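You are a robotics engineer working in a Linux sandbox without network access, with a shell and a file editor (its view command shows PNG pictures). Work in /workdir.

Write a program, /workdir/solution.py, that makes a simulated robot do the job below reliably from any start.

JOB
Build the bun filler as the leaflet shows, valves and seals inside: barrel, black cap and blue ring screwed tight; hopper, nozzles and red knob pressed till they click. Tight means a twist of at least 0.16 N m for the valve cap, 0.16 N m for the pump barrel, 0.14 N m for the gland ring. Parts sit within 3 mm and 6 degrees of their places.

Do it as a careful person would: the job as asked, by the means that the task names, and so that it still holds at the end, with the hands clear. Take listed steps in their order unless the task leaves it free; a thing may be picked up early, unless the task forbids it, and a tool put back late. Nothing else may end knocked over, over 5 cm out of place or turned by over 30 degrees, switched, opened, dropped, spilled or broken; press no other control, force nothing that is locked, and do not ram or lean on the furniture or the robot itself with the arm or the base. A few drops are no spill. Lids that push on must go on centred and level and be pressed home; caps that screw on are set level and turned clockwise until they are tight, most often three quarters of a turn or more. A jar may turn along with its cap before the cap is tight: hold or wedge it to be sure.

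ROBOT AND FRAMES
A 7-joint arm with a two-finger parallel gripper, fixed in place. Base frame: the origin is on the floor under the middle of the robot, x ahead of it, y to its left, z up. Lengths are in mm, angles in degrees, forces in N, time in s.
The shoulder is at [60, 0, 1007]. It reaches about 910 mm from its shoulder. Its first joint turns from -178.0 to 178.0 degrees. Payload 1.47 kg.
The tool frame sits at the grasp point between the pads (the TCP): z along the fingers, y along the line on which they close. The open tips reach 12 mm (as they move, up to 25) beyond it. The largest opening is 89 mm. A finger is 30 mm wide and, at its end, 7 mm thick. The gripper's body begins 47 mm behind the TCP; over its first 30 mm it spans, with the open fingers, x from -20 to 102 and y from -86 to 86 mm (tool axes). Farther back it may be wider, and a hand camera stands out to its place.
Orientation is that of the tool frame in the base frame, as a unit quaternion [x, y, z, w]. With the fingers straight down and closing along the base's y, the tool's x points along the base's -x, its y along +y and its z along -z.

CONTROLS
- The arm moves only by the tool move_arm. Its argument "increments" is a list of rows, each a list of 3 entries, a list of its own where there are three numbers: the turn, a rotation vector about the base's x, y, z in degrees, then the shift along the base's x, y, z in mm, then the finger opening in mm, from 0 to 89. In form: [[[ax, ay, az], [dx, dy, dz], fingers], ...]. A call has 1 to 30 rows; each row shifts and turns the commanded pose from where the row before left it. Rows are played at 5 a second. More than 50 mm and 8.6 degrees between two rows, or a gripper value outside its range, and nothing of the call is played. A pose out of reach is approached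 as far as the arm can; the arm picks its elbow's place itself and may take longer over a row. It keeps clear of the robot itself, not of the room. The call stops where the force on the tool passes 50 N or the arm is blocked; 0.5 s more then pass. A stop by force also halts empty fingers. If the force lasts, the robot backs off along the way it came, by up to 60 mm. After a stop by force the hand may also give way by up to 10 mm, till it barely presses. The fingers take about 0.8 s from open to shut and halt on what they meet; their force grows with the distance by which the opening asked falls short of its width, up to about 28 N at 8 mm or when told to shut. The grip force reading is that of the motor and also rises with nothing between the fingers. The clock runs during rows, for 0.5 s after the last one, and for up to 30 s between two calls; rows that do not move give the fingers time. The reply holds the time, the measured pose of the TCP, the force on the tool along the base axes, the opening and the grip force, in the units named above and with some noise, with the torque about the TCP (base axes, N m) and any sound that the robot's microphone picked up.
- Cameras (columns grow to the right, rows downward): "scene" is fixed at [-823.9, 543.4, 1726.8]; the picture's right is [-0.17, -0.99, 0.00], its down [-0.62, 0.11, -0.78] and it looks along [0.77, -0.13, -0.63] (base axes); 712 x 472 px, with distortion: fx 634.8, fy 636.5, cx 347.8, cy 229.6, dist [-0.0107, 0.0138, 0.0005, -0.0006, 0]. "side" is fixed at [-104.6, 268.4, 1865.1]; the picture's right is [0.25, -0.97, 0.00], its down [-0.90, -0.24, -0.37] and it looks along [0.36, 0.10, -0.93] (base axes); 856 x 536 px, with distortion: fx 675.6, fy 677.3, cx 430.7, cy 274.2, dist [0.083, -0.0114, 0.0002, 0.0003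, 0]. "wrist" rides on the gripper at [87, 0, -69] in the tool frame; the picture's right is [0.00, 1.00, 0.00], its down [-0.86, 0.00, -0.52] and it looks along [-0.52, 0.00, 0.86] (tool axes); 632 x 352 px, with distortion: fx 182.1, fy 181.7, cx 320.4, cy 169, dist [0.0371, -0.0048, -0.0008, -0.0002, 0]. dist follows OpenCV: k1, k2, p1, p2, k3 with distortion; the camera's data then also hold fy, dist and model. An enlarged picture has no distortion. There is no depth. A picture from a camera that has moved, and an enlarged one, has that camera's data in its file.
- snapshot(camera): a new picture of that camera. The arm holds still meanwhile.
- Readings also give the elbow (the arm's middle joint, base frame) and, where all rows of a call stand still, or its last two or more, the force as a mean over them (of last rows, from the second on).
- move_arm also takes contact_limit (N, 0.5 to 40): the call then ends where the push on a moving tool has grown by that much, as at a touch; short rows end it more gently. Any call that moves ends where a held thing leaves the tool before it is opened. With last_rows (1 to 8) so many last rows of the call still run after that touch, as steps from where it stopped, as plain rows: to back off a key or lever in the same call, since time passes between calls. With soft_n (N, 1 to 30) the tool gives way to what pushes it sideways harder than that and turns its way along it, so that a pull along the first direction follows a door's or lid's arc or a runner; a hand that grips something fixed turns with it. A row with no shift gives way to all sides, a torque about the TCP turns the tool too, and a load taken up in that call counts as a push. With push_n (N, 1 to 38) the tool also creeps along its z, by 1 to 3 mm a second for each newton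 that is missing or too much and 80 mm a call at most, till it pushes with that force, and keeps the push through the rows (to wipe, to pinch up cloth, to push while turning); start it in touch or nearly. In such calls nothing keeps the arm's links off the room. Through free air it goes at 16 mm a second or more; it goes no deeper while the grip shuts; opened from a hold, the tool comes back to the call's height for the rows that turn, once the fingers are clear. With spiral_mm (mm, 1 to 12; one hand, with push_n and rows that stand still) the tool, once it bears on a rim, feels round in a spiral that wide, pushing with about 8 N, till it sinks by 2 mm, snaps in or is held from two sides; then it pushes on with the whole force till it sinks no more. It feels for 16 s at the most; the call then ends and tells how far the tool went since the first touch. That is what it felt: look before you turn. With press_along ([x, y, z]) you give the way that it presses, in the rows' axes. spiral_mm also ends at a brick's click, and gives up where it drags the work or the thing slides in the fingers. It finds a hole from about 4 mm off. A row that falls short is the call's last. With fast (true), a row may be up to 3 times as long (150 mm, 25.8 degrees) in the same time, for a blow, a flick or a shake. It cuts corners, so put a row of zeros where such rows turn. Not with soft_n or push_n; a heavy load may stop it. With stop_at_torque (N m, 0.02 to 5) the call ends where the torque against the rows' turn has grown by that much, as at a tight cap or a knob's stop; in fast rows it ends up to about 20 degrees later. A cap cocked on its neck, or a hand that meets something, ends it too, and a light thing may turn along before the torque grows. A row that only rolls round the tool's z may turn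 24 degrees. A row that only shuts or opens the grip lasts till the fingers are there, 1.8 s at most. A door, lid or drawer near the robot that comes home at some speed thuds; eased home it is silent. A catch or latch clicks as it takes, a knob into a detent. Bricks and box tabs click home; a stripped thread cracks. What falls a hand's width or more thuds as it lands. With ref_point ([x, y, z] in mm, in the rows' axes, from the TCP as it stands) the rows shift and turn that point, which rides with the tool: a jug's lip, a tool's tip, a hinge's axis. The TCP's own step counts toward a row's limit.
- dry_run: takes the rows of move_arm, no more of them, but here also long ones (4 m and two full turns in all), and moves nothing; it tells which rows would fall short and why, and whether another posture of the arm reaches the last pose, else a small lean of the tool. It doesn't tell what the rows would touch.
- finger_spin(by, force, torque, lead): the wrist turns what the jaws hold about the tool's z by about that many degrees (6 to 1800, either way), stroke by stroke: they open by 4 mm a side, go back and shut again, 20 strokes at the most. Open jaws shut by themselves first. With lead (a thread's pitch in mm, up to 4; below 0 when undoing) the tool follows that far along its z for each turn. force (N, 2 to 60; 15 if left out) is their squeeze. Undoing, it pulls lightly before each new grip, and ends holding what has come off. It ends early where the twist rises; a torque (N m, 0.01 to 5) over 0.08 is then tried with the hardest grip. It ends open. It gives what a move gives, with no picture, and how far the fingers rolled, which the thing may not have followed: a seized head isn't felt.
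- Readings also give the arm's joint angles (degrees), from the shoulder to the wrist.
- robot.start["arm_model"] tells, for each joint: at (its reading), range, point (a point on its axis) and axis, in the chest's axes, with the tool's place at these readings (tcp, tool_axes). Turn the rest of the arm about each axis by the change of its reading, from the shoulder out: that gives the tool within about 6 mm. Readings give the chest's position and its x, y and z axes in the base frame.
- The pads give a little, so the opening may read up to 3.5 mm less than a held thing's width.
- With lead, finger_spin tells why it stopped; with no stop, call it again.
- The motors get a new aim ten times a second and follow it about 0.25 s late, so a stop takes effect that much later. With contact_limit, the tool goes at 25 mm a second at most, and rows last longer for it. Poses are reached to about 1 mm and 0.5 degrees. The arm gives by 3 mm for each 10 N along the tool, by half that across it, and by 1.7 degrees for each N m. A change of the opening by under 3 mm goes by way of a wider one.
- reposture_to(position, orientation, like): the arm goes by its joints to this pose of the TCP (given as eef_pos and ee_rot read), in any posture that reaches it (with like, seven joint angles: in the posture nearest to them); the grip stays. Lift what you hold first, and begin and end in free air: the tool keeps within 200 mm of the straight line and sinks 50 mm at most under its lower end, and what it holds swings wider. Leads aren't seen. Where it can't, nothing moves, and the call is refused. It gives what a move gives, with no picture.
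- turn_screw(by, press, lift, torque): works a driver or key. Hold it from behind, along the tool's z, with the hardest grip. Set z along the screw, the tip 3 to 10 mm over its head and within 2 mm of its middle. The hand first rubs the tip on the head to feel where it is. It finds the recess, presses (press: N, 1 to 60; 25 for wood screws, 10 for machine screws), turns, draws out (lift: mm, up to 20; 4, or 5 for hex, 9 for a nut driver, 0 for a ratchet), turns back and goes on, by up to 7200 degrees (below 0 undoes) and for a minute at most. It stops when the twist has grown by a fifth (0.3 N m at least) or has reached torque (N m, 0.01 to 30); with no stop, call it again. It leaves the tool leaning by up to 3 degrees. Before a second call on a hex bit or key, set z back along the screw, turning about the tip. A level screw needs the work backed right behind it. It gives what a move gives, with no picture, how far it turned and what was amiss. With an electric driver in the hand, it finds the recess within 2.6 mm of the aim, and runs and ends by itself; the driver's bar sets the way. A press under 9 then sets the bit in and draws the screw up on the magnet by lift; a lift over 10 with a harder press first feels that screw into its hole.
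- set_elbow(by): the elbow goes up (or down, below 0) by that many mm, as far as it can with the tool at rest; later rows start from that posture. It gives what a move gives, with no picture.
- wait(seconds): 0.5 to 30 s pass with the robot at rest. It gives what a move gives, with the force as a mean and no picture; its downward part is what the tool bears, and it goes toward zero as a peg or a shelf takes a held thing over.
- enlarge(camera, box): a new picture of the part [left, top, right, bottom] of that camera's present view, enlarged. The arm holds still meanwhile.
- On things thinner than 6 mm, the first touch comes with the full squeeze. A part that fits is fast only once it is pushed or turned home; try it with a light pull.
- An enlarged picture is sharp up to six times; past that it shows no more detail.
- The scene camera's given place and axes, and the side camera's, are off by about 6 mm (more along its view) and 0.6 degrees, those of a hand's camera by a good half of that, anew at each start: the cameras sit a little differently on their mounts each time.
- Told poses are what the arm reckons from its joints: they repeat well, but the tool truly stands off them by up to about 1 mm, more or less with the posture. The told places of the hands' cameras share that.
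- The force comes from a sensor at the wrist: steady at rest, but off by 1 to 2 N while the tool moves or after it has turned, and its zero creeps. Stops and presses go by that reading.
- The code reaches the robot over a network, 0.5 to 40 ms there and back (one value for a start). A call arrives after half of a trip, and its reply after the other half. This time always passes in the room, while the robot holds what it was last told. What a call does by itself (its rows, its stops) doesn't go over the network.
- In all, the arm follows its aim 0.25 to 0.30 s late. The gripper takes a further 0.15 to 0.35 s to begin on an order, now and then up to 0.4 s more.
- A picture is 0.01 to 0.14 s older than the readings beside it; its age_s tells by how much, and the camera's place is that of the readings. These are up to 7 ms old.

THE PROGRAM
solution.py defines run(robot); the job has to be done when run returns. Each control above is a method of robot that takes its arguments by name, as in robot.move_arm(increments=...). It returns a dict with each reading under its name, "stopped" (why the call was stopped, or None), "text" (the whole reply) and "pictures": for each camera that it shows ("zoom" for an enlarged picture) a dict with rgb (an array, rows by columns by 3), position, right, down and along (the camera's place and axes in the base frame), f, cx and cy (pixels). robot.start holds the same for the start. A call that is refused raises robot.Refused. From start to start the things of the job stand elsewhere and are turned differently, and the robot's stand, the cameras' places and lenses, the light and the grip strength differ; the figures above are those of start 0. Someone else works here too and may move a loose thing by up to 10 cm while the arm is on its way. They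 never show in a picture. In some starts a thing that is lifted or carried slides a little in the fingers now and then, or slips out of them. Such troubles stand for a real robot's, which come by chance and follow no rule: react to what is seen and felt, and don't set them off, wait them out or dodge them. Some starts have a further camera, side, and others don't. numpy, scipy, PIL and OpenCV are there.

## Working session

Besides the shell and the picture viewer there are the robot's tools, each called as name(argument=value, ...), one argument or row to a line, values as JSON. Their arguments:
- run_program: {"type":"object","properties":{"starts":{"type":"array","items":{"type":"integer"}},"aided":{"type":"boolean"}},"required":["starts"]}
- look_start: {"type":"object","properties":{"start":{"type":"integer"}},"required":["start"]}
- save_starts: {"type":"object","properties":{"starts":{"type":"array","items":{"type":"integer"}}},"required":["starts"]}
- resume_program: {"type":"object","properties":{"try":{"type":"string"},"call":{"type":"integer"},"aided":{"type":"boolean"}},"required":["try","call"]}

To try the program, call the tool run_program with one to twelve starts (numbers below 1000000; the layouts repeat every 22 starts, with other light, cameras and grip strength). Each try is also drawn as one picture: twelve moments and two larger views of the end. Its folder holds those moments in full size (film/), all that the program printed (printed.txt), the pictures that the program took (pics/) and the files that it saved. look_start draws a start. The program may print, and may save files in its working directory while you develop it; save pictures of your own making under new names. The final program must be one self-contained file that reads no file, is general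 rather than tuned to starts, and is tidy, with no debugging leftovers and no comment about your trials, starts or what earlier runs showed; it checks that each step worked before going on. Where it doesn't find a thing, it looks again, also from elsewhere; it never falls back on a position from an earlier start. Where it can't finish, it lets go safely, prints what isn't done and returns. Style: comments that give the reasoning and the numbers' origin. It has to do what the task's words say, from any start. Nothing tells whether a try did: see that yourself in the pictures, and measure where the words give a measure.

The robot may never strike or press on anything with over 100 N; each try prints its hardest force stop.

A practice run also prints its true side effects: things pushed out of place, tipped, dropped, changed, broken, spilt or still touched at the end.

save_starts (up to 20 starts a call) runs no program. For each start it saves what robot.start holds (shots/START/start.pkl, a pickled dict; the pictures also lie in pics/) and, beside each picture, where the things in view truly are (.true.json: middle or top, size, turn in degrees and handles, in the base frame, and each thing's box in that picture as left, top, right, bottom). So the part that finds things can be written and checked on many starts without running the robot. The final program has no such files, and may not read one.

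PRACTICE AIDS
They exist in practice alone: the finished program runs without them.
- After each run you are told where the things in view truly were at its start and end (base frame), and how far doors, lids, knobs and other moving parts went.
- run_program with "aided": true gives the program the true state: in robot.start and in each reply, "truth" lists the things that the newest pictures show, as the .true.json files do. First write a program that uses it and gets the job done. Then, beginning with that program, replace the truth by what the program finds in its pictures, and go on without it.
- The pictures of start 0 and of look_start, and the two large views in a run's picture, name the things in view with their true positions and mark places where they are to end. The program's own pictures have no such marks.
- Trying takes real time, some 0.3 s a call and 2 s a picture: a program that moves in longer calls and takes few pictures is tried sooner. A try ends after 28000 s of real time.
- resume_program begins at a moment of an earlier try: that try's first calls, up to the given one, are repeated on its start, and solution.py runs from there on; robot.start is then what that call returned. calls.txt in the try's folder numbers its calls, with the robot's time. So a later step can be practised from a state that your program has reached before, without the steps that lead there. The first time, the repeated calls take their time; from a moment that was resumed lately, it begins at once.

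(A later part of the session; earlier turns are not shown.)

```bash
cd /workdir && for s in 44 49; do echo == $s; ./Q 029_start$s 78 | grep "PRINT\|READY\|shove\|====\|!!" | cut -c1-160; done; grep -n "def _err" -A12 dev/trace.py
```

```text
== 44
85 > shove ([13,336,799,-0,0,0],[-23,9,0]) cpu 0.1
95 PRINT DRAGGED valve way [-23,9,0] ERR [-23.3,7.7,-0.2] true tilt 0
162 READY valve ERR [-0.5,-1,-0.1] true tilt 0
162 ==== STEP 1 black cap
170 > shove ([11,561,802,-0,0,0],[4,-25,0]) cpu 0
181 PRINT DRAGGED black cap way [4,-25,0] ERR [4.7,-25.6,-0] true tilt 0
189 READY black cap ERR [-0.2,-1.1,0.4] true tilt 27
189 ==== STEP 2 barrel
197 > shove ([54,329,853,-0,0,0],[-69,58,0]) cpu 0.1
207 PRINT DRAGGED barrel way [-69,58,0] ERR [-68.5,57.1,-0.8] true tilt 0
274 READY barrel ERR [-0.2,-1.1,-2.1] true tilt 0
274 ==== STEP 3 blue ring
282 > shove ([9,405,791,0,0,0],[-4,-25,0]) cpu 0.1
292 . move_a 7 cont=10 [456.5,53.5,787.3] F [-0.5,-0.8,3] w 0 21.3 !! stopped in row 6: the force on the tool changed by as much as was asked; the commanded pos
294 PRINT DRAGGED blue ring way [-4,-25,0] ERR [-4.4,-24.6,-0.1] true tilt 18
302 READY blue ring ERR [-0.3,-0.3,-0.3] true tilt 14
302 ==== STEP 4 red knob
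310 > shove ([37,739,791,0,0,-20],[4,-25,0]) cpu 0
320 PRINT DRAGGED red knob way [4,-25,0] ERR [4.2,-25.2,-1.7] true tilt 0
328 READY red knob ERR [-0.4,-0.3,-2] true tilt 0
328 ==== STEP 5 first nozzle
336 > shove ([-3,520,779,-0,0,0],[25,43,0]) cpu 0
347 PRINT DRAGGED nozzle way [25,43,0] ERR [25.1,42.5,0.5] true tilt 97
365 . move_a 26 [589.6,16.9,932.6] F [0.7,-0.1,-0.2] w 0 23.1 !! stopped in row 8: the held thing left the tool; the commanded pose is now the measured one
365 PRINT At the first nozzle: the arm stopped on its way (stopped in row 8: the held thing left the tool; the commanded pose is now the measured one).
443 READY nozzle ERR [-0.4,-1.2,-0.6] true tilt 0
446 PRINT The bun filler is built.
== 49
85 > shove ([45,397,800,-30,0,0],[-4,25,0]) cpu 0.1
95 PRINT DRAGGED valve way [-4,25,0] ERR [-4.7,23.8,0.2] true tilt 0
163 READY valve ERR [-0.7,-1.2,0.6] true tilt 0
163 ==== STEP 1 black cap
171 > shove ([20,752,806,0,-0,-20],[19,16,0]) cpu 0.1
182 PRINT DRAGGED black cap way [19,16,0] ERR [19.2,15.6,0.3] true tilt 0
219 READY black cap ERR [-0.7,-0.4,0.2] true tilt 0
219 ==== STEP 2 barrel
227 > shove ([35,411,854,0,0,0],[-45,-78,0]) cpu 0.1
236 . move_a 23 cont=10 [350.2,158.6,849.7] F [0,-0.1,0.1] w 0 22.2 !! heard: thud,thud
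238 PRINT DRAGGED barrel way [-45,-78,0] ERR [-45.2,-79.3,-0.1] true tilt 0
246 PRINT The barrel isn't where it was; looking for it.
333 PRINT At the barrel: it found no way there; nothing moved.
343 PRINT At the barrel: it found no way there; nothing moved.
353 PRINT At the barrel: it found no way there; nothing moved.
363 PRINT At the barrel: it found no way there; nothing moved.
373 PRINT At the barrel: it found no way there; nothing moved.
383 PRINT At the barrel: it found no way there; nothing moved.
393 PRINT At the barrel: it found no way there; nothing moved.
403 PRINT At the barrel: it found no way there; nothing moved.
413 PRINT At the barrel: it found no way there; nothing moved.
423 PRINT At the barrel: it found no way there; nothing moved.
433 PRINT At the barrel: it found no way there; nothing moved.
443 PRINT At the barrel: it found no way there; nothing moved.
453 PRINT At the barrel: it found no way there; nothing moved.
463 PRINT At the barrel: it found no way there; nothing moved.
473 PRINT At the barrel: it found no way there; nothing moved.
476 PRINT Not done: barrel,blue ring,red knob,first nozzle.
33:def _err(t):
34-    c=[x for x in _G.truth if x['name'] in _N and _N[x['name']].name==t.kind.name]
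35-    if not c: return ''
36-    x=min(c,key=lambda x:norm(t.middle-x['centre'])); return f"ERR {_r(t.middle+_G.b.offset-x['centre'])} true tilt {x['tilt']}"
37-def _kn(k): return k.name+(str(len(k.solids)-8) if k.name=='base' and k is not BASE else '')
38-_fit0=fit; _FITS=[]
39-def fit(thing,pictures,*a,**k):
40-    r=_fit0(thing,pictures,*a,**k); c=_G.ctx[-1] if _G.ctx else ''
41-    key=(c,r.kind.name,tuple(p.id for p in pictures)); better=r.score>_G.best.get(key,-1)+.02
42-    if better: _G.best[key]=r.score
43-    if better and c not in('find_parts',) and not (c=='check_neighbours' and r.score>.45):
44-        ids=[p.id for p in pictures]; _FITS.append((c,_kn(r.kind),thing.frame,r.frame,ids,r.score,[(_kn(t.kind),t.frame) for t in _G.b.room.things if t is not _G.b.held and norm(t.middle-thing.middle)>1e-6]))
45-        _L(f'  fit#{len(_FITS)-1}',c,r.kind.name,'pics',ids if len(ids)<5 else len(ids),'score %.2f'%r.score,'moved',_r(r.middle-thing.middle),'foot',_r(r.foot),'tilt %.1f'%angle_between(r.axis,UP),_err(r))
```

```bash
cd /workdir && ./L 029_start49 318 345 | cut -c1-260; sed -n '328,336p' runs/029_start49/calls.txt | cut -c1-400; echo; ./L 029_start44 340 366 | grep -v "fit#" | cut -c1-200
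```

```text
319 m 6 [-62.5,608.1,1070.4] F [1.5,-0.4,0.3] w 0.0 22.8
322 m 6 [-225.8,550.0,1069.7] F [1.8,-0.6,0.3] w 0.0 22.8
323  > find_parts ('barrel',[([-569.0,525.0,775.0],69,0.33)]) cpu 31.9
325 m 8 [-441.3,557.9,935.0] F [2.9,-1.2,-0.6] w 0.0 22.8
328   DRY would fall short: row 6 (row 6: the arm would meet the robot's body; short by 17.0 mm and 0.0 degrees; another posture of the arm reaches the last pose)
329   DRY would fall short: row 13 (row 13: the arm would meet the robot's body; short by 7.0 mm and 0.0 degrees; another posture of the arm reaches the last pose)
330   DRY would fall short: row 6 (row 6: the arm would meet the robot's body; short by 17.0 mm and 0.0 degrees; another posture of the arm reaches the last pose)
331   DRY would fall short: row 13 (row 13: the arm would meet the robot's body; short by 7.0 mm and 0.0 degrees; another posture of the arm reaches the last pose)
332 m 6 [-387.6,498.4,1116.3] F [2.8,-1.1,0.2] w 0.0 22.6
333 PRINT At the barrel: it found no way there; nothing moved.
335 m 7 [-442.9,557.1,933.4] F [3.1,-1.3,0.3] w 0.0 22.4
338   DRY would fall short: row 6 (row 6: the arm would meet the robot's body; short by 17.0 mm and 0.0 degrees; another posture of the arm reaches the last pose)
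339   DRY would fall short: row 13 (row 13: the arm would meet the robot's body; short by 7.0 mm and 0.0 degrees; another posture of the arm reaches the last pose)
340   DRY would fall short: row 6 (row 6: the arm would meet the robot's body; short by 17.0 mm and 0.0 degrees; another posture of the arm reaches the last pose)
341   DRY would fall short: row 13 (row 13: the arm would meet the robot's body; short by 7.0 mm and 0.0 degrees; another posture of the arm reaches the last pose)
342 m 6 [-389.2,497.6,1115.9] F [3.0,-1.0,0.2] w 0.0 22.4
343 PRINT At the barrel: it found no way there; nothing moved.
345 m 7 [-442.7,557.7,935.1] F [2.8,-1.4,0.3] w 0.0 22.4
328 437.0 s dry_run
329 437.0 s dry_run
330 437.0 s dry_run
331 437.1 s dry_run
332 439.0 s move_arm
333 439.1 s dry_run
334 441.1 s move_arm
335 441.1 s enlarge
336 441.1 s enlarge

340 m 1 [579.4,-25.8,782.9] F [-0.1,-0.1,-0.4] w 0.0 20.9
341 m 1 [579.1,-25.8,780.9] F [-0.1,-0.1,-0.5] w 0.0 21.9
342 m 1 [579.1,-26.0,778.6] F [-0.3,0.0,-0.3] w 0.0 21.5
343 m 1 [579.0,-25.9,777.7] F [0.1,-0.3,0.0] w 0.0 20.5
344 m 1 [579.3,-25.7,777.8] F [-2.4,-0.2,5.6] w 0.0 21.5
344  > lower short 37.1 off [0.3,0.2]
345 m 13 cont=10 [603.4,17.1,775.0] F [0.0,0.4,0.2] w 0.0 21.3
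346 m 2 [603.5,17.6,775.3] F [-0.1,0.5,0.0] w 0.0 21.8
347 m 7 [603.7,17.6,820.0] F [0.0,0.5,-0.2] w 0.0 21.3
347 PRINT DRAGGED nozzle way [25.0,43.0,0.0] ERR [25.1,42.5,0.5] true tilt 97
349 m 6 [564.6,121.2,921.2] F [0.1,0.6,-0.3] w 0.0 21.0
353 m 7 [572.0,-89.4,920.3] F [-0.3,0.6,0.3] w 0.0 21.1
355  > find_parts ('nozzle',[([589.0,1.0,747.0],97,0.7)])
355  > to_seat None
355  > aside p60 w12 tilt 0 g[-24.6,0.0,37.3] c9.0 take [-0.0,531.0,771.0,-44.0,26.0,26.0] o28 c0.6 put [16.0,507.0,785.0,93.0,60.0,3.0] o28 c1.3 cpu 1.0
357 m 10 [610.7,-20.4,917.2] F [0.2,0.5,-0.3] w 28.1 0.1
358 m 25 cont=6 [610.6,-20.7,807.5] F [-0.1,0.0,-0.4] w 28.1 0.0
360 m 12 cont=6 [593.3,-2.2,771.0] F [-0.4,0.1,0.3] w 28.1 0.1
361 m 1 [592.6,-3.0,770.9] F [-0.5,0.1,0.4] w 28.1 0.0
362 m 2 [592.5,-3.0,770.9] F [-0.6,0.3,0.6] w 11.2 27.7
363 m 6 cont=10 [592.7,-3.0,796.2] F [0.5,0.1,-0.6] w 11.2 27.4
365 m 26 [589.6,16.9,932.6] F [0.7,-0.1,-0.2] w 0.0 23.1 !! stopped in row 8: the held thing left the tool; the commanded pose is now the measured one
365 PRINT At the first nozzle: the arm stopped on its way (stopped in row 8: the held thing left the tool; the commanded pose is now the measured one).
366 m 2 [589.5,16.8,932.5] F [0.2,-0.1,0.0] w 12.0 0.1
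```

```bash
cd /workdir && cat dev/sub.py; cat src/b_shapes.py src/e_room.py
```

```text
def sub(f,a,b,n=1):
    import glob
    f=glob.glob(f'/workdir/src/{f}*')[0] if '/' not in f else f
    s=open(f).read(); assert s.count(a)==n,(f,a[:60],s.count(a)); open(f,'w').write(s.replace(a,b))
def cut(f,a,z,b):
    """replace from the start of a up to (not including) z"""
    import glob
    f=glob.glob(f'/workdir/src/{f}*')[0] if '/' not in f else f
    s=open(f).read(); assert s.count(a)==1,(f,a,s.count(a)); i=s.index(a); j=s.index(z,i+1) if z else len(s); open(f,'w').write(s[:i]+b+s[j:])


# ----------------------------------------------------------------------------------------
# The things. Sizes are measured from enlarged pictures. Each thing's origin is the middle
# of its foot and its z is up when it stands as the leaflet shows it.
# ----------------------------------------------------------------------------------------

TABLE = 740.0  # height of the table top
BOARD = 8.0  # thickness of the two grey boards
SEAL_REST = 7.0  # the seals wait on little rests on a board

# Axes of the base's five ports, in the base's own frame.
INLET, PUMP, OUTLET = (-66, 17), (20, 17), (86, 17)
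SPIGOTS = ((34, -37), (90, -37))

# Where the pads may bear on a part: from which height to which, how thick it is there (a cone:
# at both ends), how far off its axis that is, and how much worse it is than a good hold.
Hold = namedtuple("Hold", "low high width side handicap", defaults=(0, 0))


class Kind:
    """A sort of thing: how it looks and, for a part, how it is held.

    colour, probe: its colour class, and a point of it that shows that colour from all sides.
    squeeze: by how much the opening asked falls short of the width (8 mm is the full force).
    lying: tilt of its axis and height of its origin when it lies on its side.
    support: whether parts can stand on it.
    """

    def __init__(self, name, solids, colour, probe, holds=(), squeeze=13, lying=None, support=False):
        self.name, self.solids, self.colour, self.probe = name, solids, colour, np.array(probe)
        self.holds, self.squeeze, self.lying, self.support = holds, squeeze, lying, support
        self.skin = np.vstack([solid.skin(3 if holds else 6) for solid in solids])
        self.bounds = Box(self.skin.min(0), self.skin.max(0))
        self.girth, _, self.height = self.bounds.high
        self.middle = self.height / 2 * UP
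        self.radius = norm(self.skin - self.middle, axis=1).max()
        self.lever = norm(self.skin - self.probe, axis=1).max()

    def plus(self, part, at, height):
        """This kind with a part of another mounted on it."""
        mounted = Lathe(part.solids[0].section + [0, height], at)
        return Kind(self.name, self.solids + [mounted], self.colour, self.probe, support=self.support)


BASE = Kind("base", [
    Box((-120, -61, 0), (120, 60, 6)),
    Box((-98, -13, 6), (111.8, 46.8, 37.3)),
    Box((18.3, -54.6, 6), (105.7, -13, 29.4)),
    Lathe([(21.8, 37.8), (21.8, 72), (19.6, 72), (18.3, 70.7), (18.3, 56), (8.8, 56),
           (7.9, 55.1), (7.9, 38)], INLET),
    Lathe([(21.6, 37.8), (21.6, 54), (19.6, 54), (18.3, 52.7), (18.3, 38)], PUMP),
    Lathe([(16, 37.8), (16, 52), (12.7, 52), (12.7, 60.6), (11.5, 61.8), (8.8, 61.8),
           (7.9, 60.9), (7.9, 38)], OUTLET),
    *(Lathe([(0, 30), (4.9, 30), (4.9, 40.8), (3.7, 42), (0, 42)], at) for at in SPIGOTS),
], "grey", (62, -37, 30), support=True)


def holder(at, inner, outer):
    """A ring or a peg, 10 mm high, on a board."""
    return Lathe([(inner, BOARD), (outer, BOARD), (outer, BOARD + 10), (inner, BOARD + 10)], at)


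PLATE = Box((-128, -133, 0), (128, 133, BOARD))
FITTINGS_BOARD = Kind("fittings board", [
    PLATE, holder((10, 80), 15.5, 20), holder((-85, -105), 8.5, 13), holder((-25, -105), 8.5, 13),
    holder((40, -105), 0, 4.5), holder((95, -105), 0, 4.5),
], "grey", (0, -120, BOARD), support=True)
PARTS_BOARD = Kind("parts board", [
    PLATE, holder((-55, 60), 19, 26),
    *(Box((x - 3, -109, BOARD), (x + 3, -91, BOARD + SEAL_REST)) for x in (-37, -13, 43, 67)),
], "grey", (0, -120, BOARD), support=True)
# An A3 sheet that leans back by 30 degrees, with its lower edge on a foot 4.5 mm high.
LEAFLET = Kind("leaflet", [Box((-210, 0, 0), (210, 1, 297))], "pale", (0, 0, 15), lying=(30, 4.5))

VALVE = Kind("valve", [Lathe([
    (0, 0), (6.3, 0), (7.3, 1), (7.3, 14), (6, 16), (6, 35), (5, 36), (0, 36)])],
    "blue", (0, 0, 14), [Hold(25, 36, 12)], lying=(93.6, 8.2))
CAP = Kind("black cap", [Lathe([
    (13.5, 0), (16.4, 0), (16.4, 27.8), (14.1, 30), (0, 30), (0, 25), (13.5, 25)])],
    "dark", (0, 0, 8), [Hold(10, 28, 32.8)], lying=(90, 16.4))
SEAL = Kind("seal", [Lathe([
    (12.1, 0), (16.5, 0), (17.5, 1), (17.5, 5), (16.5, 6), (12.1, 6)])],
    "red", (15, 0, 3), [Hold(-0.8, 6, 35)], squeeze=3.5)
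BARREL = Kind("barrel", [Lathe([
    (15, 0), (17.4, 0), (17.4, 10), (21.3, 10), (21.3, 25.2), (17.5, 26.4), (17.5, 90),
    (15, 90)])],
    "neutral", (0, 0, 45), [Hold(60, 90, 35)], lying=(93.2, 22.4))
PISTON = Kind("piston", [Lathe([
    (0, 0), (14.3, 0), (14.3, 16.2), (5.9, 16.2), (5.9, 115), (4, 115), (4, 124), (3, 125),
    (0, 125)])],
    "neutral", (0, 0, 50), [Hold(94, 115, 11.8), Hold(25, 60, 11.8, handicap=4)], lying=(95, 15.5))
GLAND = Kind("blue ring", [Lathe([
    (17.8, 0), (21.9, 0), (21.9, 14.7), (20.7, 16), (6.6, 16), (6.6, 11), (17.8, 11)])],
    "blue", (13, 0, 12), [Hold(2.5, 15, 43.8)], lying=(90, 21.9))
KNOB = Kind("red knob", [Lathe([
    (4.8, 0), (14.7, 0), (15.9, 2), (15.9, 18.5), (13, 23.8), (0, 25), (0, 10), (4.8, 10)])],
    "red", (0, 0, 14), [Hold(4, 19, 31.8)], lying=(90, 15.9))
# Too wide for the hand, the hopper is pinched by its wall; out of reach there, by its flange.
HOPPER = Kind("hopper", [Lathe([
    (14.7, 0), (17.6, 0), (17.6, 10.5), (22.3, 10.5), (22.3, 15), (17.8, 15), (17.8, 30), (55.1, 75),
    (55.1, 110), (52.3, 110), (52.3, 76.2), (14.7, 30)])],
    "neutral", (0, 0, 60), lying=(63, 14.5),
    holds=[Hold(86, 110, 6.5, 53), Hold(86, 110, 6.5, -53), Hold(10, 15, 44.6, handicap=10)])
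LID = Kind("lid", [Lathe([
    (0, 0), (51, 0), (51, 8), (56.7, 9.4), (8.4, 10), (8.4, 19.3), (12.9, 20.3),
    (12.9, 31), (10.9, 33), (0, 33)])],
    "neutral", (0, 0, 12), [Hold(17, 31, 25.8)])
NOZZLE = Kind("nozzle", [Lathe([
    (0, 0), (9.8, 0), (9.8, 16), (8, 16), (6.1, 22), (2.9, 74), (0, 74)])],
    "neutral", (0, 0, 16), [Hold(22, 60, (12.7, 7.8)), Hold(52, 74, (8.8, 6), handicap=1.5)],
    lying=(97, 11.4))

PARTS = {HOPPER: 1, LID: 1, GLAND: 1, KNOB: 1, SEAL: 2, BARREL: 1, PISTON: 1, VALVE: 2, CAP: 1,
         NOZZLE: 2}


class Thing:
    """One thing in the room, and where it was last seen."""

    def __init__(self, kind, frame, score=0.0):
        self.kind, self.frame, self.score = kind, frame, score

    @property
    def foot(self):
        return self.frame[:3, 3]

    @property
    def axis(self):
        return self.frame[:3, 2]

    @property
    def middle(self):
        return apply(self.frame, self.kind.middle)


# ----------------------------------------------------------------------------------------
# What is known of the room.
# ----------------------------------------------------------------------------------------

# Things show 55 to 85 % of their edges; clutter that happens to fit stays under 50 %.
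CONVINCING = 0.52


class Room:
    """Where the things are, as last seen."""

    def __init__(self):
        self.table = None  # points that span the table top
        self.base = None  # with all that has been mounted on it
        self.furniture = []  # the boards and the leaflet
        self.loose = []

    @property
    def things(self):
        return ([self.base] if self.base else []) + self.furniture + self.loose

    def others(self, *left_out):
        return [thing for thing in self.things if thing not in left_out]

    def find_table(self, pictures):
        """The table is the largest patch, at its height, that all views show as wood."""
        steps = np.arange(-1100, 1100, 10)
        points = np.stack(np.meshgrid(steps, steps, TABLE), -1).reshape(-1, 3)
        votes, views = np.zeros((2, len(points)))
        for picture in pictures:
            seen = picture.inside(picture.project(points)[0])
            views[seen] += 1
            votes[seen] += picture.shows("wood", points[seen])
        wood = np.uint8(votes > 0.6 * views).reshape(len(steps), -1)
        # Things on the table cut its wood into pieces; widened by 50 mm they join up.
        count, patches = cv2.connectedComponents(cv2.dilate(wood, np.ones((11, 11))))
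        if count < 2:
            raise Mishap("no table is in view")
        largest = np.bincount(patches[wood > 0]).argmax()
        self.table = points[(patches == largest).ravel()]

    def ground(self, points):
        """The height of the level surface under each point: the table, a board or the base."""
        heights = np.full(len(points), TABLE)
        for thing in self.things:
            if thing.kind.support:
                own = apply(inverse(thing.frame), points)[:, :2]
                for box in (solid for solid in thing.kind.solids if isinstance(solid, Box)):
                    over = ((own > box.low[:2]) & (own < box.high[:2])).all(1)
                    heights[over] = np.maximum(heights[over], TABLE + box.high[2])
        return heights

    def bed(self, part):
        """If a part lies about flat, takes its tilt and height from the ground, which is surer."""
        if part.kind.lying:
            flat = Thing(part.kind, resting(part.kind, *part.kind.lying, azimuth_of(part.axis) - 90))
            flat.frame = shifted(flat.frame, [*(part.middle - flat.middle)[:2], *self.ground(part.middle[None])])
            if angle_between(flat.axis, part.axis) < 3 and norm(flat.middle - part.middle) < 3:
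                part.frame = flat.frame

    def spots(self, grid, centre=SHOULDER, radius=1000):
        """A grid of places round a centre where something could stand."""
        steps = np.arange(-radius, radius, grid)
        spots = np.stack(np.meshgrid(centre[0] + steps, centre[1] + steps, TABLE), -1).reshape(-1, 3)
        spots = spots[norm((spots - centre)[:, :2], axis=1) < radius]
        spots = spots[within_hull(self.table, spots)]
        spots[:, 2] = self.ground(spots)
        return spots

    def roominess(self, part, spots):
        """How far spots are, seen from above, from all else that is higher than the boards."""
        standing = np.vstack([apply(thing.frame, thing.kind.skin) for thing in self.others(part)])
        return cKDTree(standing[standing[:, 2] > TABLE + BOARD + 2, :2]).query(spots[:, :2])[0]

    def free_spots(self, part, away_from=SHOULDER, by=0):
        """A few roomy, level places well within reach where a part can be set down."""
        spots = self.spots(20)
        spots = spots[norm((spots - away_from)[:, :2], axis=1) > by]
        reach = norm((spots - SHOULDER)[:, :2], axis=1)
        # Between the things that stand on the table there is sure to be table.
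        feet = np.vstack([apply(thing.frame, thing.kind.skin) for thing in self.furniture + [self.base]])
        spots = spots[(reach > 440) & (reach < 670) & within_hull(feet[feet[:, 2] < TABLE + 10], spots, -25)]
        footprint = (part.kind.girth if part.kind is LID else 22) + 8
        for azimuth in range(0, 360, 45):
            spots = spots[self.ground(spots + footprint * level(azimuth)) == spots[:, 2]]
        room = self.roominess(part, spots)
        spots, room = spots[room > part.kind.girth + 20], room[room > part.kind.girth + 20]
        chosen = []
        for spot in spots[np.argsort(norm(spots - part.middle, axis=1) / 15 - np.minimum(room, 100))]:
            if len(chosen) < 5 and all(norm(spot - other) > 80 for other in chosen):
                chosen.append(spot)
        return chosen

    def find_fixture(self, kind, pictures, **where):
        """The base, a board or the leaflet, with how well it matches as its score; or None."""
        guesses = Search(pictures, [thing for thing in self.things if thing.kind is not kind]).guesses(
            kind, *(kind.lying or (0, 0)), self.spots(10, **where) * [1, 1, 0] + TABLE * UP, 10, 1)
        if not guesses or guesses[0].score < 0.45:
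            return None
        return fit(guesses[0], pictures, freedom((8, 8, 0), (0, 0, 4)), blur=8)

    def perches(self, kind, grid, **where):
        """Places at all heights where a part's lowest point may be if it leans or lies on a thing."""
        skin = np.vstack([apply(thing.frame, thing.kind.skin) for thing in self.things
                          if thing.kind is not LEAFLET])
        spots, layers = self.spots(grid, **where), []
        # Seen from above, an error in height shows half as much as one across.
        for height in np.arange(TABLE, skin[:, 2].max() + grid, 2 * grid):
            layers.append(spots * [1, 1, 0] + height * UP)
            props = cKDTree(skin[skin[:, 2] > height + grid, :2])
            spots = spots[props.query(spots[:, :2])[0] < kind.radius]
        return np.vstack(layers)

    def ways_to_rest(self, kind, **where):
        """Groups of (tilt, height, spots, grid) for a part, from the usual to the rare and costly."""
        def on_ground(tilt, height):
            grid = 8 if kind.radius > 60 and 45 < tilt < 135 else 3
            return tilt, height, self.spots(grid, **where), grid

        # Parts stand or lean with one side on a board's edge; they lie or stand on their heads.
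        lean = np.degrees(np.arctan(BOARD / (1.2 * kind.girth)))
        standing = [(0, 0)] + [(0, SEAL_REST)] * (kind is SEAL)
        standing += [(lean, BOARD / 1.2)] * bool(kind.height < 2 * kind.girth)
        fallen = [kind.lying] * bool(kind.lying) + [(180, kind.height)] * (kind is not SEAL)
        for ways in [standing, fallen] if kind.colour == "neutral" else [standing + fallen]:
            yield False, [on_ground(*way) for way in ways]
        # A part that has fallen may also be heaped on other things, at any tilt.
        grid = 3 if kind.radius < 30 else 8
        spots = self.perches(kind, grid, **where)
        yield True, [(tilt, -apply(resting(kind, tilt, 0, 0), kind.skin)[:, 2].min(), spots, grid)
                     for tilt in np.linspace(0, 180, int(np.pi / 2 * kind.lever / grid) + 2)]

    def find_parts(self, kind, count, pictures, ghosts=(), instead=None, **where):
        """Up to so many more parts of a kind, the likeliest first.

        ghosts are finds that have turned out not to be any; instead is a part to be found anew.
        """
        # A doubtful find of another kind must not hide this one.
        sure = [thing for thing in self.others(instead)
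                if thing not in self.loose or thing.kind is kind or thing.score > CONVINCING]
        found = []
        for heaped, ways in self.ways_to_rest(kind, **where):
            search = Search(pictures, sure, heaped)
            for tilt, height, spots, grid in ways:
                for guess in search.guesses(kind, tilt, height, spots, grid, count + 2):
                    if guess.score > 0.3 and all(norm(guess.middle - ghost.middle) > 10 for ghost in ghosts):
                        found.append(search.refine(guess, grid, 10, enough=0.45 * min(len(pictures), 4)))
                        found[-1].score -= 0.04 * heaped  # among so many poses some fit by chance
            best = []
            for thing in sorted(found, key=lambda thing: -thing.score):
                if all(norm(thing.middle - other.middle) > 1.5 * kind.radius for other in best):
                    best.append(thing)
            if sum(thing.score > CONVINCING for thing in best) >= count:
                break
        return best[:count]

    def clearance(self, points, left_out=(), enough=30.0):
        """How near the points come to the table and the things, up to enough."""
        points = np.asfortranarray(points)  # by columns, this all goes several times faster
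        least = min(points[:, 2].min() - TABLE, enough)
        extent = Box(points.min(0), points.max(0))
        for thing in self.others(*left_out):
            if extent.distance(thing.middle[None])[0] > thing.kind.radius + least:
                continue
            own = np.asfortranarray(apply(inverse(thing.frame), points))
            bounds, reach = thing.kind.bounds, max(least, 0)
            own = np.asfortranarray(own[((own > bounds.low - reach) & (own < bounds.high + reach)).all(1)])
            for solid in thing.kind.solids if len(own) else ():
                least = min(least, solid.distance(own).min())
        return least
```

```bash
cd /workdir && cat src/d_vision.py
```

```text
# ----------------------------------------------------------------------------------------
# Seeing. Things are found, and their poses refined, by matching the edges of their known
# shapes to the edges in enlarged pictures of the hand camera.
# ----------------------------------------------------------------------------------------

# The hand camera in the tool frame (columns: the picture's right, its down, the view).
CAMERA = pose((86.7, 0, -69.2), np.array([[0, 1, 0], [-0.8558, 0, -0.5174], [-0.5174, 0, 0.8558]]).T)
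EDGE_STEP = 16.0  # a change of colour this large (of 255) over two pixels is half an edge
SHAPE_ERROR = 0.5  # how far the measured shapes may be from the real ones
DIRECTIONS = 8  # the search tells so many directions of edges apart


def strength(step):
    """How much a change of colour counts as an edge, 0 to 1; glints count no more than rims."""
    return step ** 2 / (step ** 2 + EDGE_STEP ** 2)


def has_colour(rgb, colour):
    """Loose colour classes. They only rule places out, so they allow for any cast of light."""
    r, g, b = np.moveaxis(rgb + np.float32(4), -1, 0)
    bright = np.maximum(np.maximum(r, g), b)
    blue = (b > 1.25 * g) & (b > 1.45 * r)
    red = (r > 1.85 * g) & (r > 1.7 * b)
    wood = (r > 1.45 * b) & (g > 1.15 * b) & (r > 1.08 * g) & ~red
    plain = ~(blue | red | wood)
    return {"blue": blue, "red": red, "wood": wood, "grey": ~wood, "neutral": ~(blue | red),
            "pale": plain & (bright > 100), "dark": ~(blue | red) & (bright < 130)}[colour]


def in_sight(points, eye, things):
    """Which points the things don't hide from the eye."""
    seen, rays = np.ones(len(points), bool), unit(points - eye)
    for thing in things:
        way, back = thing.middle - eye, inverse(thing.frame)
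        near = seen & (way @ way - (rays @ way) ** 2 < thing.kind.radius ** 2)
        if near.any():
            seen[near] = ~hidden_by(thing.kind.solids, apply(back, points[near]), apply(back, eye))
    return seen


class Picture:
    """An enlarged picture of the hand camera.

    told is the camera's pose as the robot tells it. mount is shared by all pictures: by how
    much the camera sits off that (shift, turn) and its focal length is off (per cent).
    screens are the hand and what it held, as they stood then.
    """

    def __init__(self, data, told, mount, screens):
        self.told, self.mount, self.screens = told, mount, screens
        self.focal = data["f"]
        self.centre = np.array([data["cx"], data["cy"]]) - 0.5  # told from the first pixel's corner
        self.rgb = cv2.GaussianBlur(np.asarray(data["rgb"], np.uint8), (0, 0), 0.8)
        self.size = np.array(self.rgb.shape[1::-1])
        self.edges = {}

    def camera(self, mount=None):
        mount = self.mount if mount is None else mount
        return self.told @ pose(mount[:3], turn(mount[3:6]))

    @property
    def eye(self):
        return apply(self.told, self.mount[:3])

    def projection(self, mount=None):
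        """The 3 x 4 matrix that takes a point to its pixel times its depth, and its depth."""
        mount = self.mount if mount is None else mount
        focal = self.focal * (1 + mount[6] / 100)
        lens = np.array([[focal, 0, self.centre[0]], [0, focal, self.centre[1]], [0, 0, 1]])
        return lens @ inverse(self.camera(mount))[:3]

    def project(self, points, mount=None):
        """Pixels and depths of points."""
        q = apply(self.projection(mount), points)
        depth = np.maximum(q[..., 2], 1e-3)
        return q[..., :2] / depth[..., None], depth

    def inside(self, pixels, border=0):
        return ((pixels >= border) & (pixels <= self.size - 1 - border)).all(-1)

    def covers(self, point, radius):
        """Whether any of a ball is in the picture."""
        pixel, depth = self.project(point)
        return depth > 20 and self.inside(pixel, -radius * self.focal / depth)

    def sees(self, points, others=(), border=0):
        """Which points are in the picture and hidden by neither the hand nor the other things."""
        seen = self.inside(self.project(points)[0], border)
        seen[seen] = in_sight(points[seen], self.eye, self.screens + list(others))
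        return seen

    def colours(self, points):
        pixels = np.clip(self.project(points)[0], 0, self.size - 1).round().astype(int)
        return self.rgb[pixels[:, 1], pixels[:, 0]]

    def shows(self, colour, points):
        return has_colour(self.colours(points), colour)

    def outline(self, thing, gap):
        """A thing's visible edges, about gap pixels apart: own points, pixels and directions."""
        spacing = max(gap * norm(thing.middle - self.eye) / self.focal, thing.kind.radius / 60)
        points, tangents = visible_lines(thing.kind.solids, apply(inverse(thing.frame), self.eye), spacing)
        pixels = self.project(apply(thing.frame, points))[0]
        ahead = self.project(apply(thing.frame, points + 0.1 * tangents))[0]
        return points, pixels, unit(ahead - pixels)

    def edge_maps(self, reach):
        """For each direction, at half size: the best such edge within reach pixels, 0 to 255."""
        if reach not in self.edges:
            gx, gy = (cv2.Sobel(self.rgb, cv2.CV_32F, *way, scale=0.25) for way in ((1, 0), (0, 1)))
            xx, xy, yy = (gx * gx).sum(2), (gx * gy).sum(2), (gy * gy).sum(2)
            step, across = np.sqrt(xx + yy), np.arctan2(2 * xy, xx - yy) / 2
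            # Only the crest of an edge counts, or a glint would pass for a wide band of edges.
            v, u = np.indices(step.shape, np.float32)
            beside = [cv2.remap(step, u + k * np.cos(across), v + k * np.sin(across), cv2.INTER_LINEAR)
                      for k in (-1, 1)]
            crest = 255 * strength(step) * (step >= np.maximum(*beside))
            maps = []
            for k in range(DIRECTIONS):
                layer = crest * np.maximum(np.cos(2 * (across - k * np.pi / DIRECTIONS)), 0) ** 2
                # An edge counts the less the farther off it is, and half at the full reach.
                for distance in range(1, reach + 1):
                    layer = np.maximum(layer, cv2.dilate(layer, None) * 0.5 ** ((2 * distance - 1) / reach ** 2))
                maps.append(layer[::2, ::2].astype(np.uint8))
            self.edges[reach] = np.array(maps)
        return self.edges[reach]

    def unexplained(self, known, heaped):
        """At half size: where the picture shows neither the hand nor known things.

        Of the boards and the base's blocks only the edges are left out, since parts stand on
        them. Where parts may be heaped on anything, that goes for sockets and parts too.
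        """
        free = np.ones(self.rgb[::2, ::2].shape[:2], np.uint8)
        for thing in self.screens + [thing for thing in known if self.covers(thing.middle, 2 * thing.kind.radius)]:
            laden = heaped and thing not in self.screens and thing.kind is not LEAFLET
            eye = apply(inverse(thing.frame), self.eye)
            for solid in thing.kind.solids:
                points, _ = visible_lines([solid], eye, 1.5) if laden else solid.lines(UP, 2)
                pixels, depths = self.project(apply(thing.frame, points))
                pixels = np.int32(np.round(pixels[depths > 10] / 2))
                if laden or thing.kind.support and (isinstance(solid, Box) or thing.kind.height < 20):
                    free[tuple(pixels[self.inside(2 * pixels)].T[::-1])] = 0
                elif len(pixels):
                    cv2.fillConvexPoly(free, cv2.convexHull(pixels), 0)
        free = cv2.erode(free, None)
        free[[0, -1]] = free[:, [0, -1]] = 0  # all that is outside is looked up here
        return free


class EdgeMatch:
    """The picture's edges that lie near a thing's expected edges: within a few times blur (mm)."""

    def __init__(self, picture, thing, others, blur):
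        self.picture = picture
        self.blur = max(blur * picture.focal / picture.project(thing.middle)[1], 1.2)  # in pixels
        points, pixels, along = picture.outline(thing, 5)
        seen = picture.sees(apply(thing.frame, points), others, 3)
        self.share = seen.mean() if len(seen) else 0.0
        self.points, self.pixels, along = points[seen], pixels[seen], along[seen]
        self.across = along[:, ::-1] * [1, -1]
        if not seen.any():
            return
        reach = int(2.5 * self.blur) + 4
        offsets = np.arange(-reach, reach + 1.0)
        grid = self.pixels[:, None] + offsets[:, None] * self.across[:, None]
        colours = np.mean([cv2.remap(picture.rgb, (grid + k * along[:, None]).astype(np.float32), None,
                                     cv2.INTER_LINEAR, borderMode=cv2.BORDER_REPLICATE)
                           for k in (-1.5, 0, 1.5)], 0)
        steps = norm(colours[:, 2:] - colours[:, :-2], axis=2)
        before, here, after = steps[:, :-2], steps[:, 1:-1], steps[:, 2:]
        peak = (here > before) & (here >= after)
        # A parabola through three samples puts each peak between the pixels.
        bend = np.minimum(before - 2 * here + after, -1e-6)
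        self.places = offsets[2:-2] + np.where(peak, 0.5 * (before - after) / bend, 0)
        self.strengths = np.where(peak, strength(here), 0)

    def travel(self, frame, mount=None):
        """How far each expected edge has moved across itself with the thing at this pose."""
        pixels = self.picture.project(apply(frame, self.points), mount)[0]
        return ((pixels - self.pixels) * self.across).sum(1)

    def pair(self, travel=0):
        """For each expected edge: the way to the best edge near it, and how good that one is."""
        ways = self.places - np.reshape(travel, (-1, 1))
        worth = self.strengths * np.exp(-0.5 * (ways / self.blur) ** 2)
        best = np.arange(len(ways)), worth.argmax(1)
        return ways[best], worth[best]


def match_edges(thing, pictures, others, blur):
    matches = [EdgeMatch(picture, thing, others, blur) for picture in pictures
               if picture.covers(thing.middle, thing.kind.radius)]
    return [match for match in matches if len(match.points) >= 12]


def wrong_way_up(cap, picture):
    """How much a picture speaks against the black cap's pose, 0 to 1.

    It has the same edges either way up, but its bore is a tenth as bright as its rim.
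    """
    facing = unit(picture.eye - cap.middle) @ cap.axis
    ring, end = np.array([level(azimuth) for azimuth in range(0, 360, 10)]), CAP.height * (facing > 0) * UP
    inner, rim = (picture.colours(apply(cap.frame, end + radius * ring)).sum(1) for radius in (9, 15))
    hollow = np.percentile(inner, 30) < 0.4 * np.percentile(rim, 30)
    return abs(facing) * (hollow == (facing > 0))


def likeness(thing, pictures, others=(), free=None, enough=0.0):
    """Which share of a thing's edges the pictures show; less if its colours are amiss.

    free: for each picture, where edges count. enough: how many whole outlines the views
    have to add up to for full marks.
    """
    others = [other for other in others if other is not thing]
    total = weight = 0.0
    for match in match_edges(thing, pictures, others, SHAPE_ERROR):
        picture, (u, v) = match.picture, np.int32(np.round(match.pixels / 2)).T
        counted = free[picture][v, u] if free else np.ones(len(u))
        score = (match.pair()[1] * counted).mean()
        if thing.kind.colour in ("blue", "red", "dark"):
            skin = apply(thing.frame, thing.kind.skin[::5])
            skin = skin[picture.sees(skin, others)]
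            # Glints, shade, the table's sheen and the rim's mixed pixels take up to two thirds of it.
            score *= min(1, 3 * picture.shows(thing.kind.colour, skin).sum() / max(len(skin), 1))
        if thing.kind is CAP:
            score *= 1 - 0.3 * wrong_way_up(thing, picture)
        total, weight = total + match.share * score, weight + match.share * counted.mean()
    return total / max(weight + 0.03, enough)


def fit(thing, pictures, slack, others=(), blur=4.0, mount_slack=None):
    """Moves a thing until its edges lie on those in the pictures, and returns it as a new Thing.

    slack has one row for each way in which the thing is free: a shift and a turn about its
    middle (six numbers), of the size by which it is likely to be off. blur: from how far (mm)
    edges pull at first; it halves from round to round. With mount_slack the camera's mount is
    fitted too.
    """
    others = [other for other in others if other is not thing]
    slack = np.array(slack, float)
    mount, first_mount = pictures[0].mount, pictures[0].mount.copy()
    x = np.zeros(len(slack) + (0 if mount_slack is None else len(mount)))

    def state(x):
        motion = x[:len(slack)] @ slack
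        frame = shifted(turned_about(thing.middle, turn(motion[3:])) @ thing.frame, motion[:3])
        return frame, first_mount + (0 if mount_slack is None else x[len(slack):] * mount_slack)

    for blur in np.geomspace(blur, SHAPE_ERROR, int(np.log2(blur / SHAPE_ERROR)) + 2):
        matches = match_edges(Thing(thing.kind, state(x)[0]), pictures, others, blur)
        for _ in range(5):
            states = [state(x)] + [state(x + 1e-3 * e) for e in np.eye(len(x))]
            normal, right = np.eye(len(x)), -x
            for match in matches:
                travel, *nudged = (match.travel(*s) for s in states)
                slope = (np.array(nudged) - travel) / 1e-3
                ways, worth = match.pair(travel)
                # Neighbouring samples err alike, so about four of them make one measurement.
                weighted = slope * worth / (4 * match.blur ** 2)
                normal, right = normal + weighted @ slope.T, right + weighted @ ways
            x = x + np.linalg.solve(normal, right)
        mount[:] = state(x)[1]
    result = Thing(thing.kind, state(x)[0])
    result.score = likeness(result, pictures, others)
    return result


def freedom(shift=(0, 0, 0), rotation=(0, 0, 0), axes=np.eye(3)):
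    """The slack for fit: likely errors along and about three axes (columns); 0 holds it fixed."""
    rows = np.kron(np.eye(2), axes.T) * np.append(shift, rotation)[:, None]
    return rows[rows.any(1)]


@lru_cache(maxsize=4096)
def sketch(kind, view):
    """A fixed number of points, and tangents, of the edges seen from a rough direction."""
    points, tangents = visible_lines(kind.solids, kind.middle + 350 * unit(view), kind.radius / 12)
    chosen = np.linspace(0, len(points) - 1, 64 if kind in PARTS else 160).round().astype(int)
    return points[chosen], tangents[chosen]


def resting(kind, tilt, height, yaw):
    """A pose on a level support at z = 0, with the kind's probe over the origin."""
    rotation = turn(yaw * UP) @ turn([-tilt, 0, 0])
    return pose(np.append(-(rotation @ kind.probe)[:2], height), rotation)


class Search:
    """Looks for further things in pictures, leaving out what known things account for."""

    def __init__(self, pictures, known, heaped=False):
        self.pictures, self.known = pictures, known
        self.free = {picture: picture.unexplained(known, heaped) for picture in pictures}

    def refine(self, guess, shift, tilt, enough=0.0):
        """Fits a round part that may be off by so much, and rates it by the edges that are its own.

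        Else the rim of a socket or of the hopper could pass for the part that goes onto it.
        """
        slack = freedom((shift, shift, shift), (tilt, tilt, 0), guess.frame[:3, :3])
        seen = fit(guess, self.pictures, slack, self.known, blur=shift + 1)
        seen.score = likeness(seen, self.pictures, self.known, self.free, enough)
        return seen

    def likely(self, kind, probes):
        """Which places for its probe have the kind's colour, and an edge near, in most views."""
        votes, views = np.zeros((2, len(probes)))
        near = kind.girth if kind in PARTS else 20
        for picture, free in self.free.items():
            pixels, depths = picture.project(probes)
            seen = np.flatnonzero(picture.inside(pixels))
            u, v = (pixels[seen] // 2).astype(int).T
            blank = np.uint8(picture.edge_maps(3).max(0) * free < 110)
            way = 2 * cv2.distanceTransform(blank, cv2.DIST_L2, 3)[v, u] * depths[seen] / picture.focal
            views[seen] += free[v, u]
            votes[seen] += free[v, u] * (way < near) * picture.shows(kind.colour, probes[seen])
        return votes > 0.6 * views

    def scores(self, kind, rests, spots, grid):
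        """How well the edges match for each rest at each of some spots close to one another."""
        total, weight = np.zeros((2, len(spots), len(rests)))
        centre = spots.mean(0)
        for picture, free in self.free.items():
            if not picture.covers(centre, kind.radius + 40):
                continue
            points, tangents = [], []
            for rest in rests:
                view = unit(apply(inverse(rest), picture.eye - centre) - kind.middle)
                p, t = sketch(kind, tuple(np.round(view * (8 if kind in PARTS else 3)) + 0.01))
                points.append(apply(rest, p))
                tangents.append(t @ rest[:3, :3].T)
            points, tangents = np.array(points), np.array(tangents)
            along = picture.project(centre + points + tangents)[0] - picture.project(centre + points)[0]
            layer = np.round(np.arctan2(-along[..., 0], along[..., 1]) / np.pi * DIRECTIONS) % DIRECTIONS
            matrix = picture.projection()
            u, v, depth = (np.float32(points @ row[:3]) + np.float32(spots @ row[:3] + row[3])[:, None, None]
                           for row in matrix * [[0.5], [0.5], [1]])
            depth = np.maximum(depth, 1)
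            rows, columns = free.shape
            index = (np.clip(v / depth + 0.5, 0, rows - 1).astype(np.int32) * columns
                     + np.clip(u / depth + 0.5, 0, columns - 1).astype(np.int32))
            counted = free.take(index)
            edges = picture.edge_maps(3 if grid < 4 else 8).take(index + np.int32(layer) * free.size)
            total += (edges * counted).mean(2, np.float32) / 255
            weight += counted.mean(2, np.float32)
        # A glimpse at a picture's border must not outdo a thing that is seen whole, twice.
        return total / (weight + 0.4)

    def guesses(self, kind, tilt, height, spots, grid, count):
        """The best matches of a kind, tilted so and turned any way, over spots a grid apart."""
        # Between two yaws no edge moves by more than two spots. Upright, a round part has one.
        lever = kind.lever * (np.sin(np.radians(tilt)) if kind in PARTS else 1)
        yaws = np.linspace(0, 360, int(np.pi * lever / grid) + 1, endpoint=False)
        rests = [resting(kind, tilt, height, yaw) for yaw in yaws]
        spots = spots[self.likely(kind, spots + apply(rests[0], kind.probe))]
        best, turned = np.zeros(len(spots)), np.zeros(len(spots), int)
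        # Within a cell 20 spots wide a thing shows the camera the same edges.
        cells = np.floor(spots[:, :2] / (20 * grid)) @ [1000, 1]
        for cell in np.unique(cells):
            scores = self.scores(kind, rests, spots[cells == cell], grid)
            best[cells == cell], turned[cells == cell] = scores.max(1), scores.argmax(1)
        guesses = []
        while len(guesses) < count and best.any():
            k = best.argmax()
            guesses.append(Thing(kind, shifted(rests[turned[k]], spots[k]), best[k]))
            best[norm(spots - spots[k], axis=1) < kind.radius] = 0
        return guesses
```

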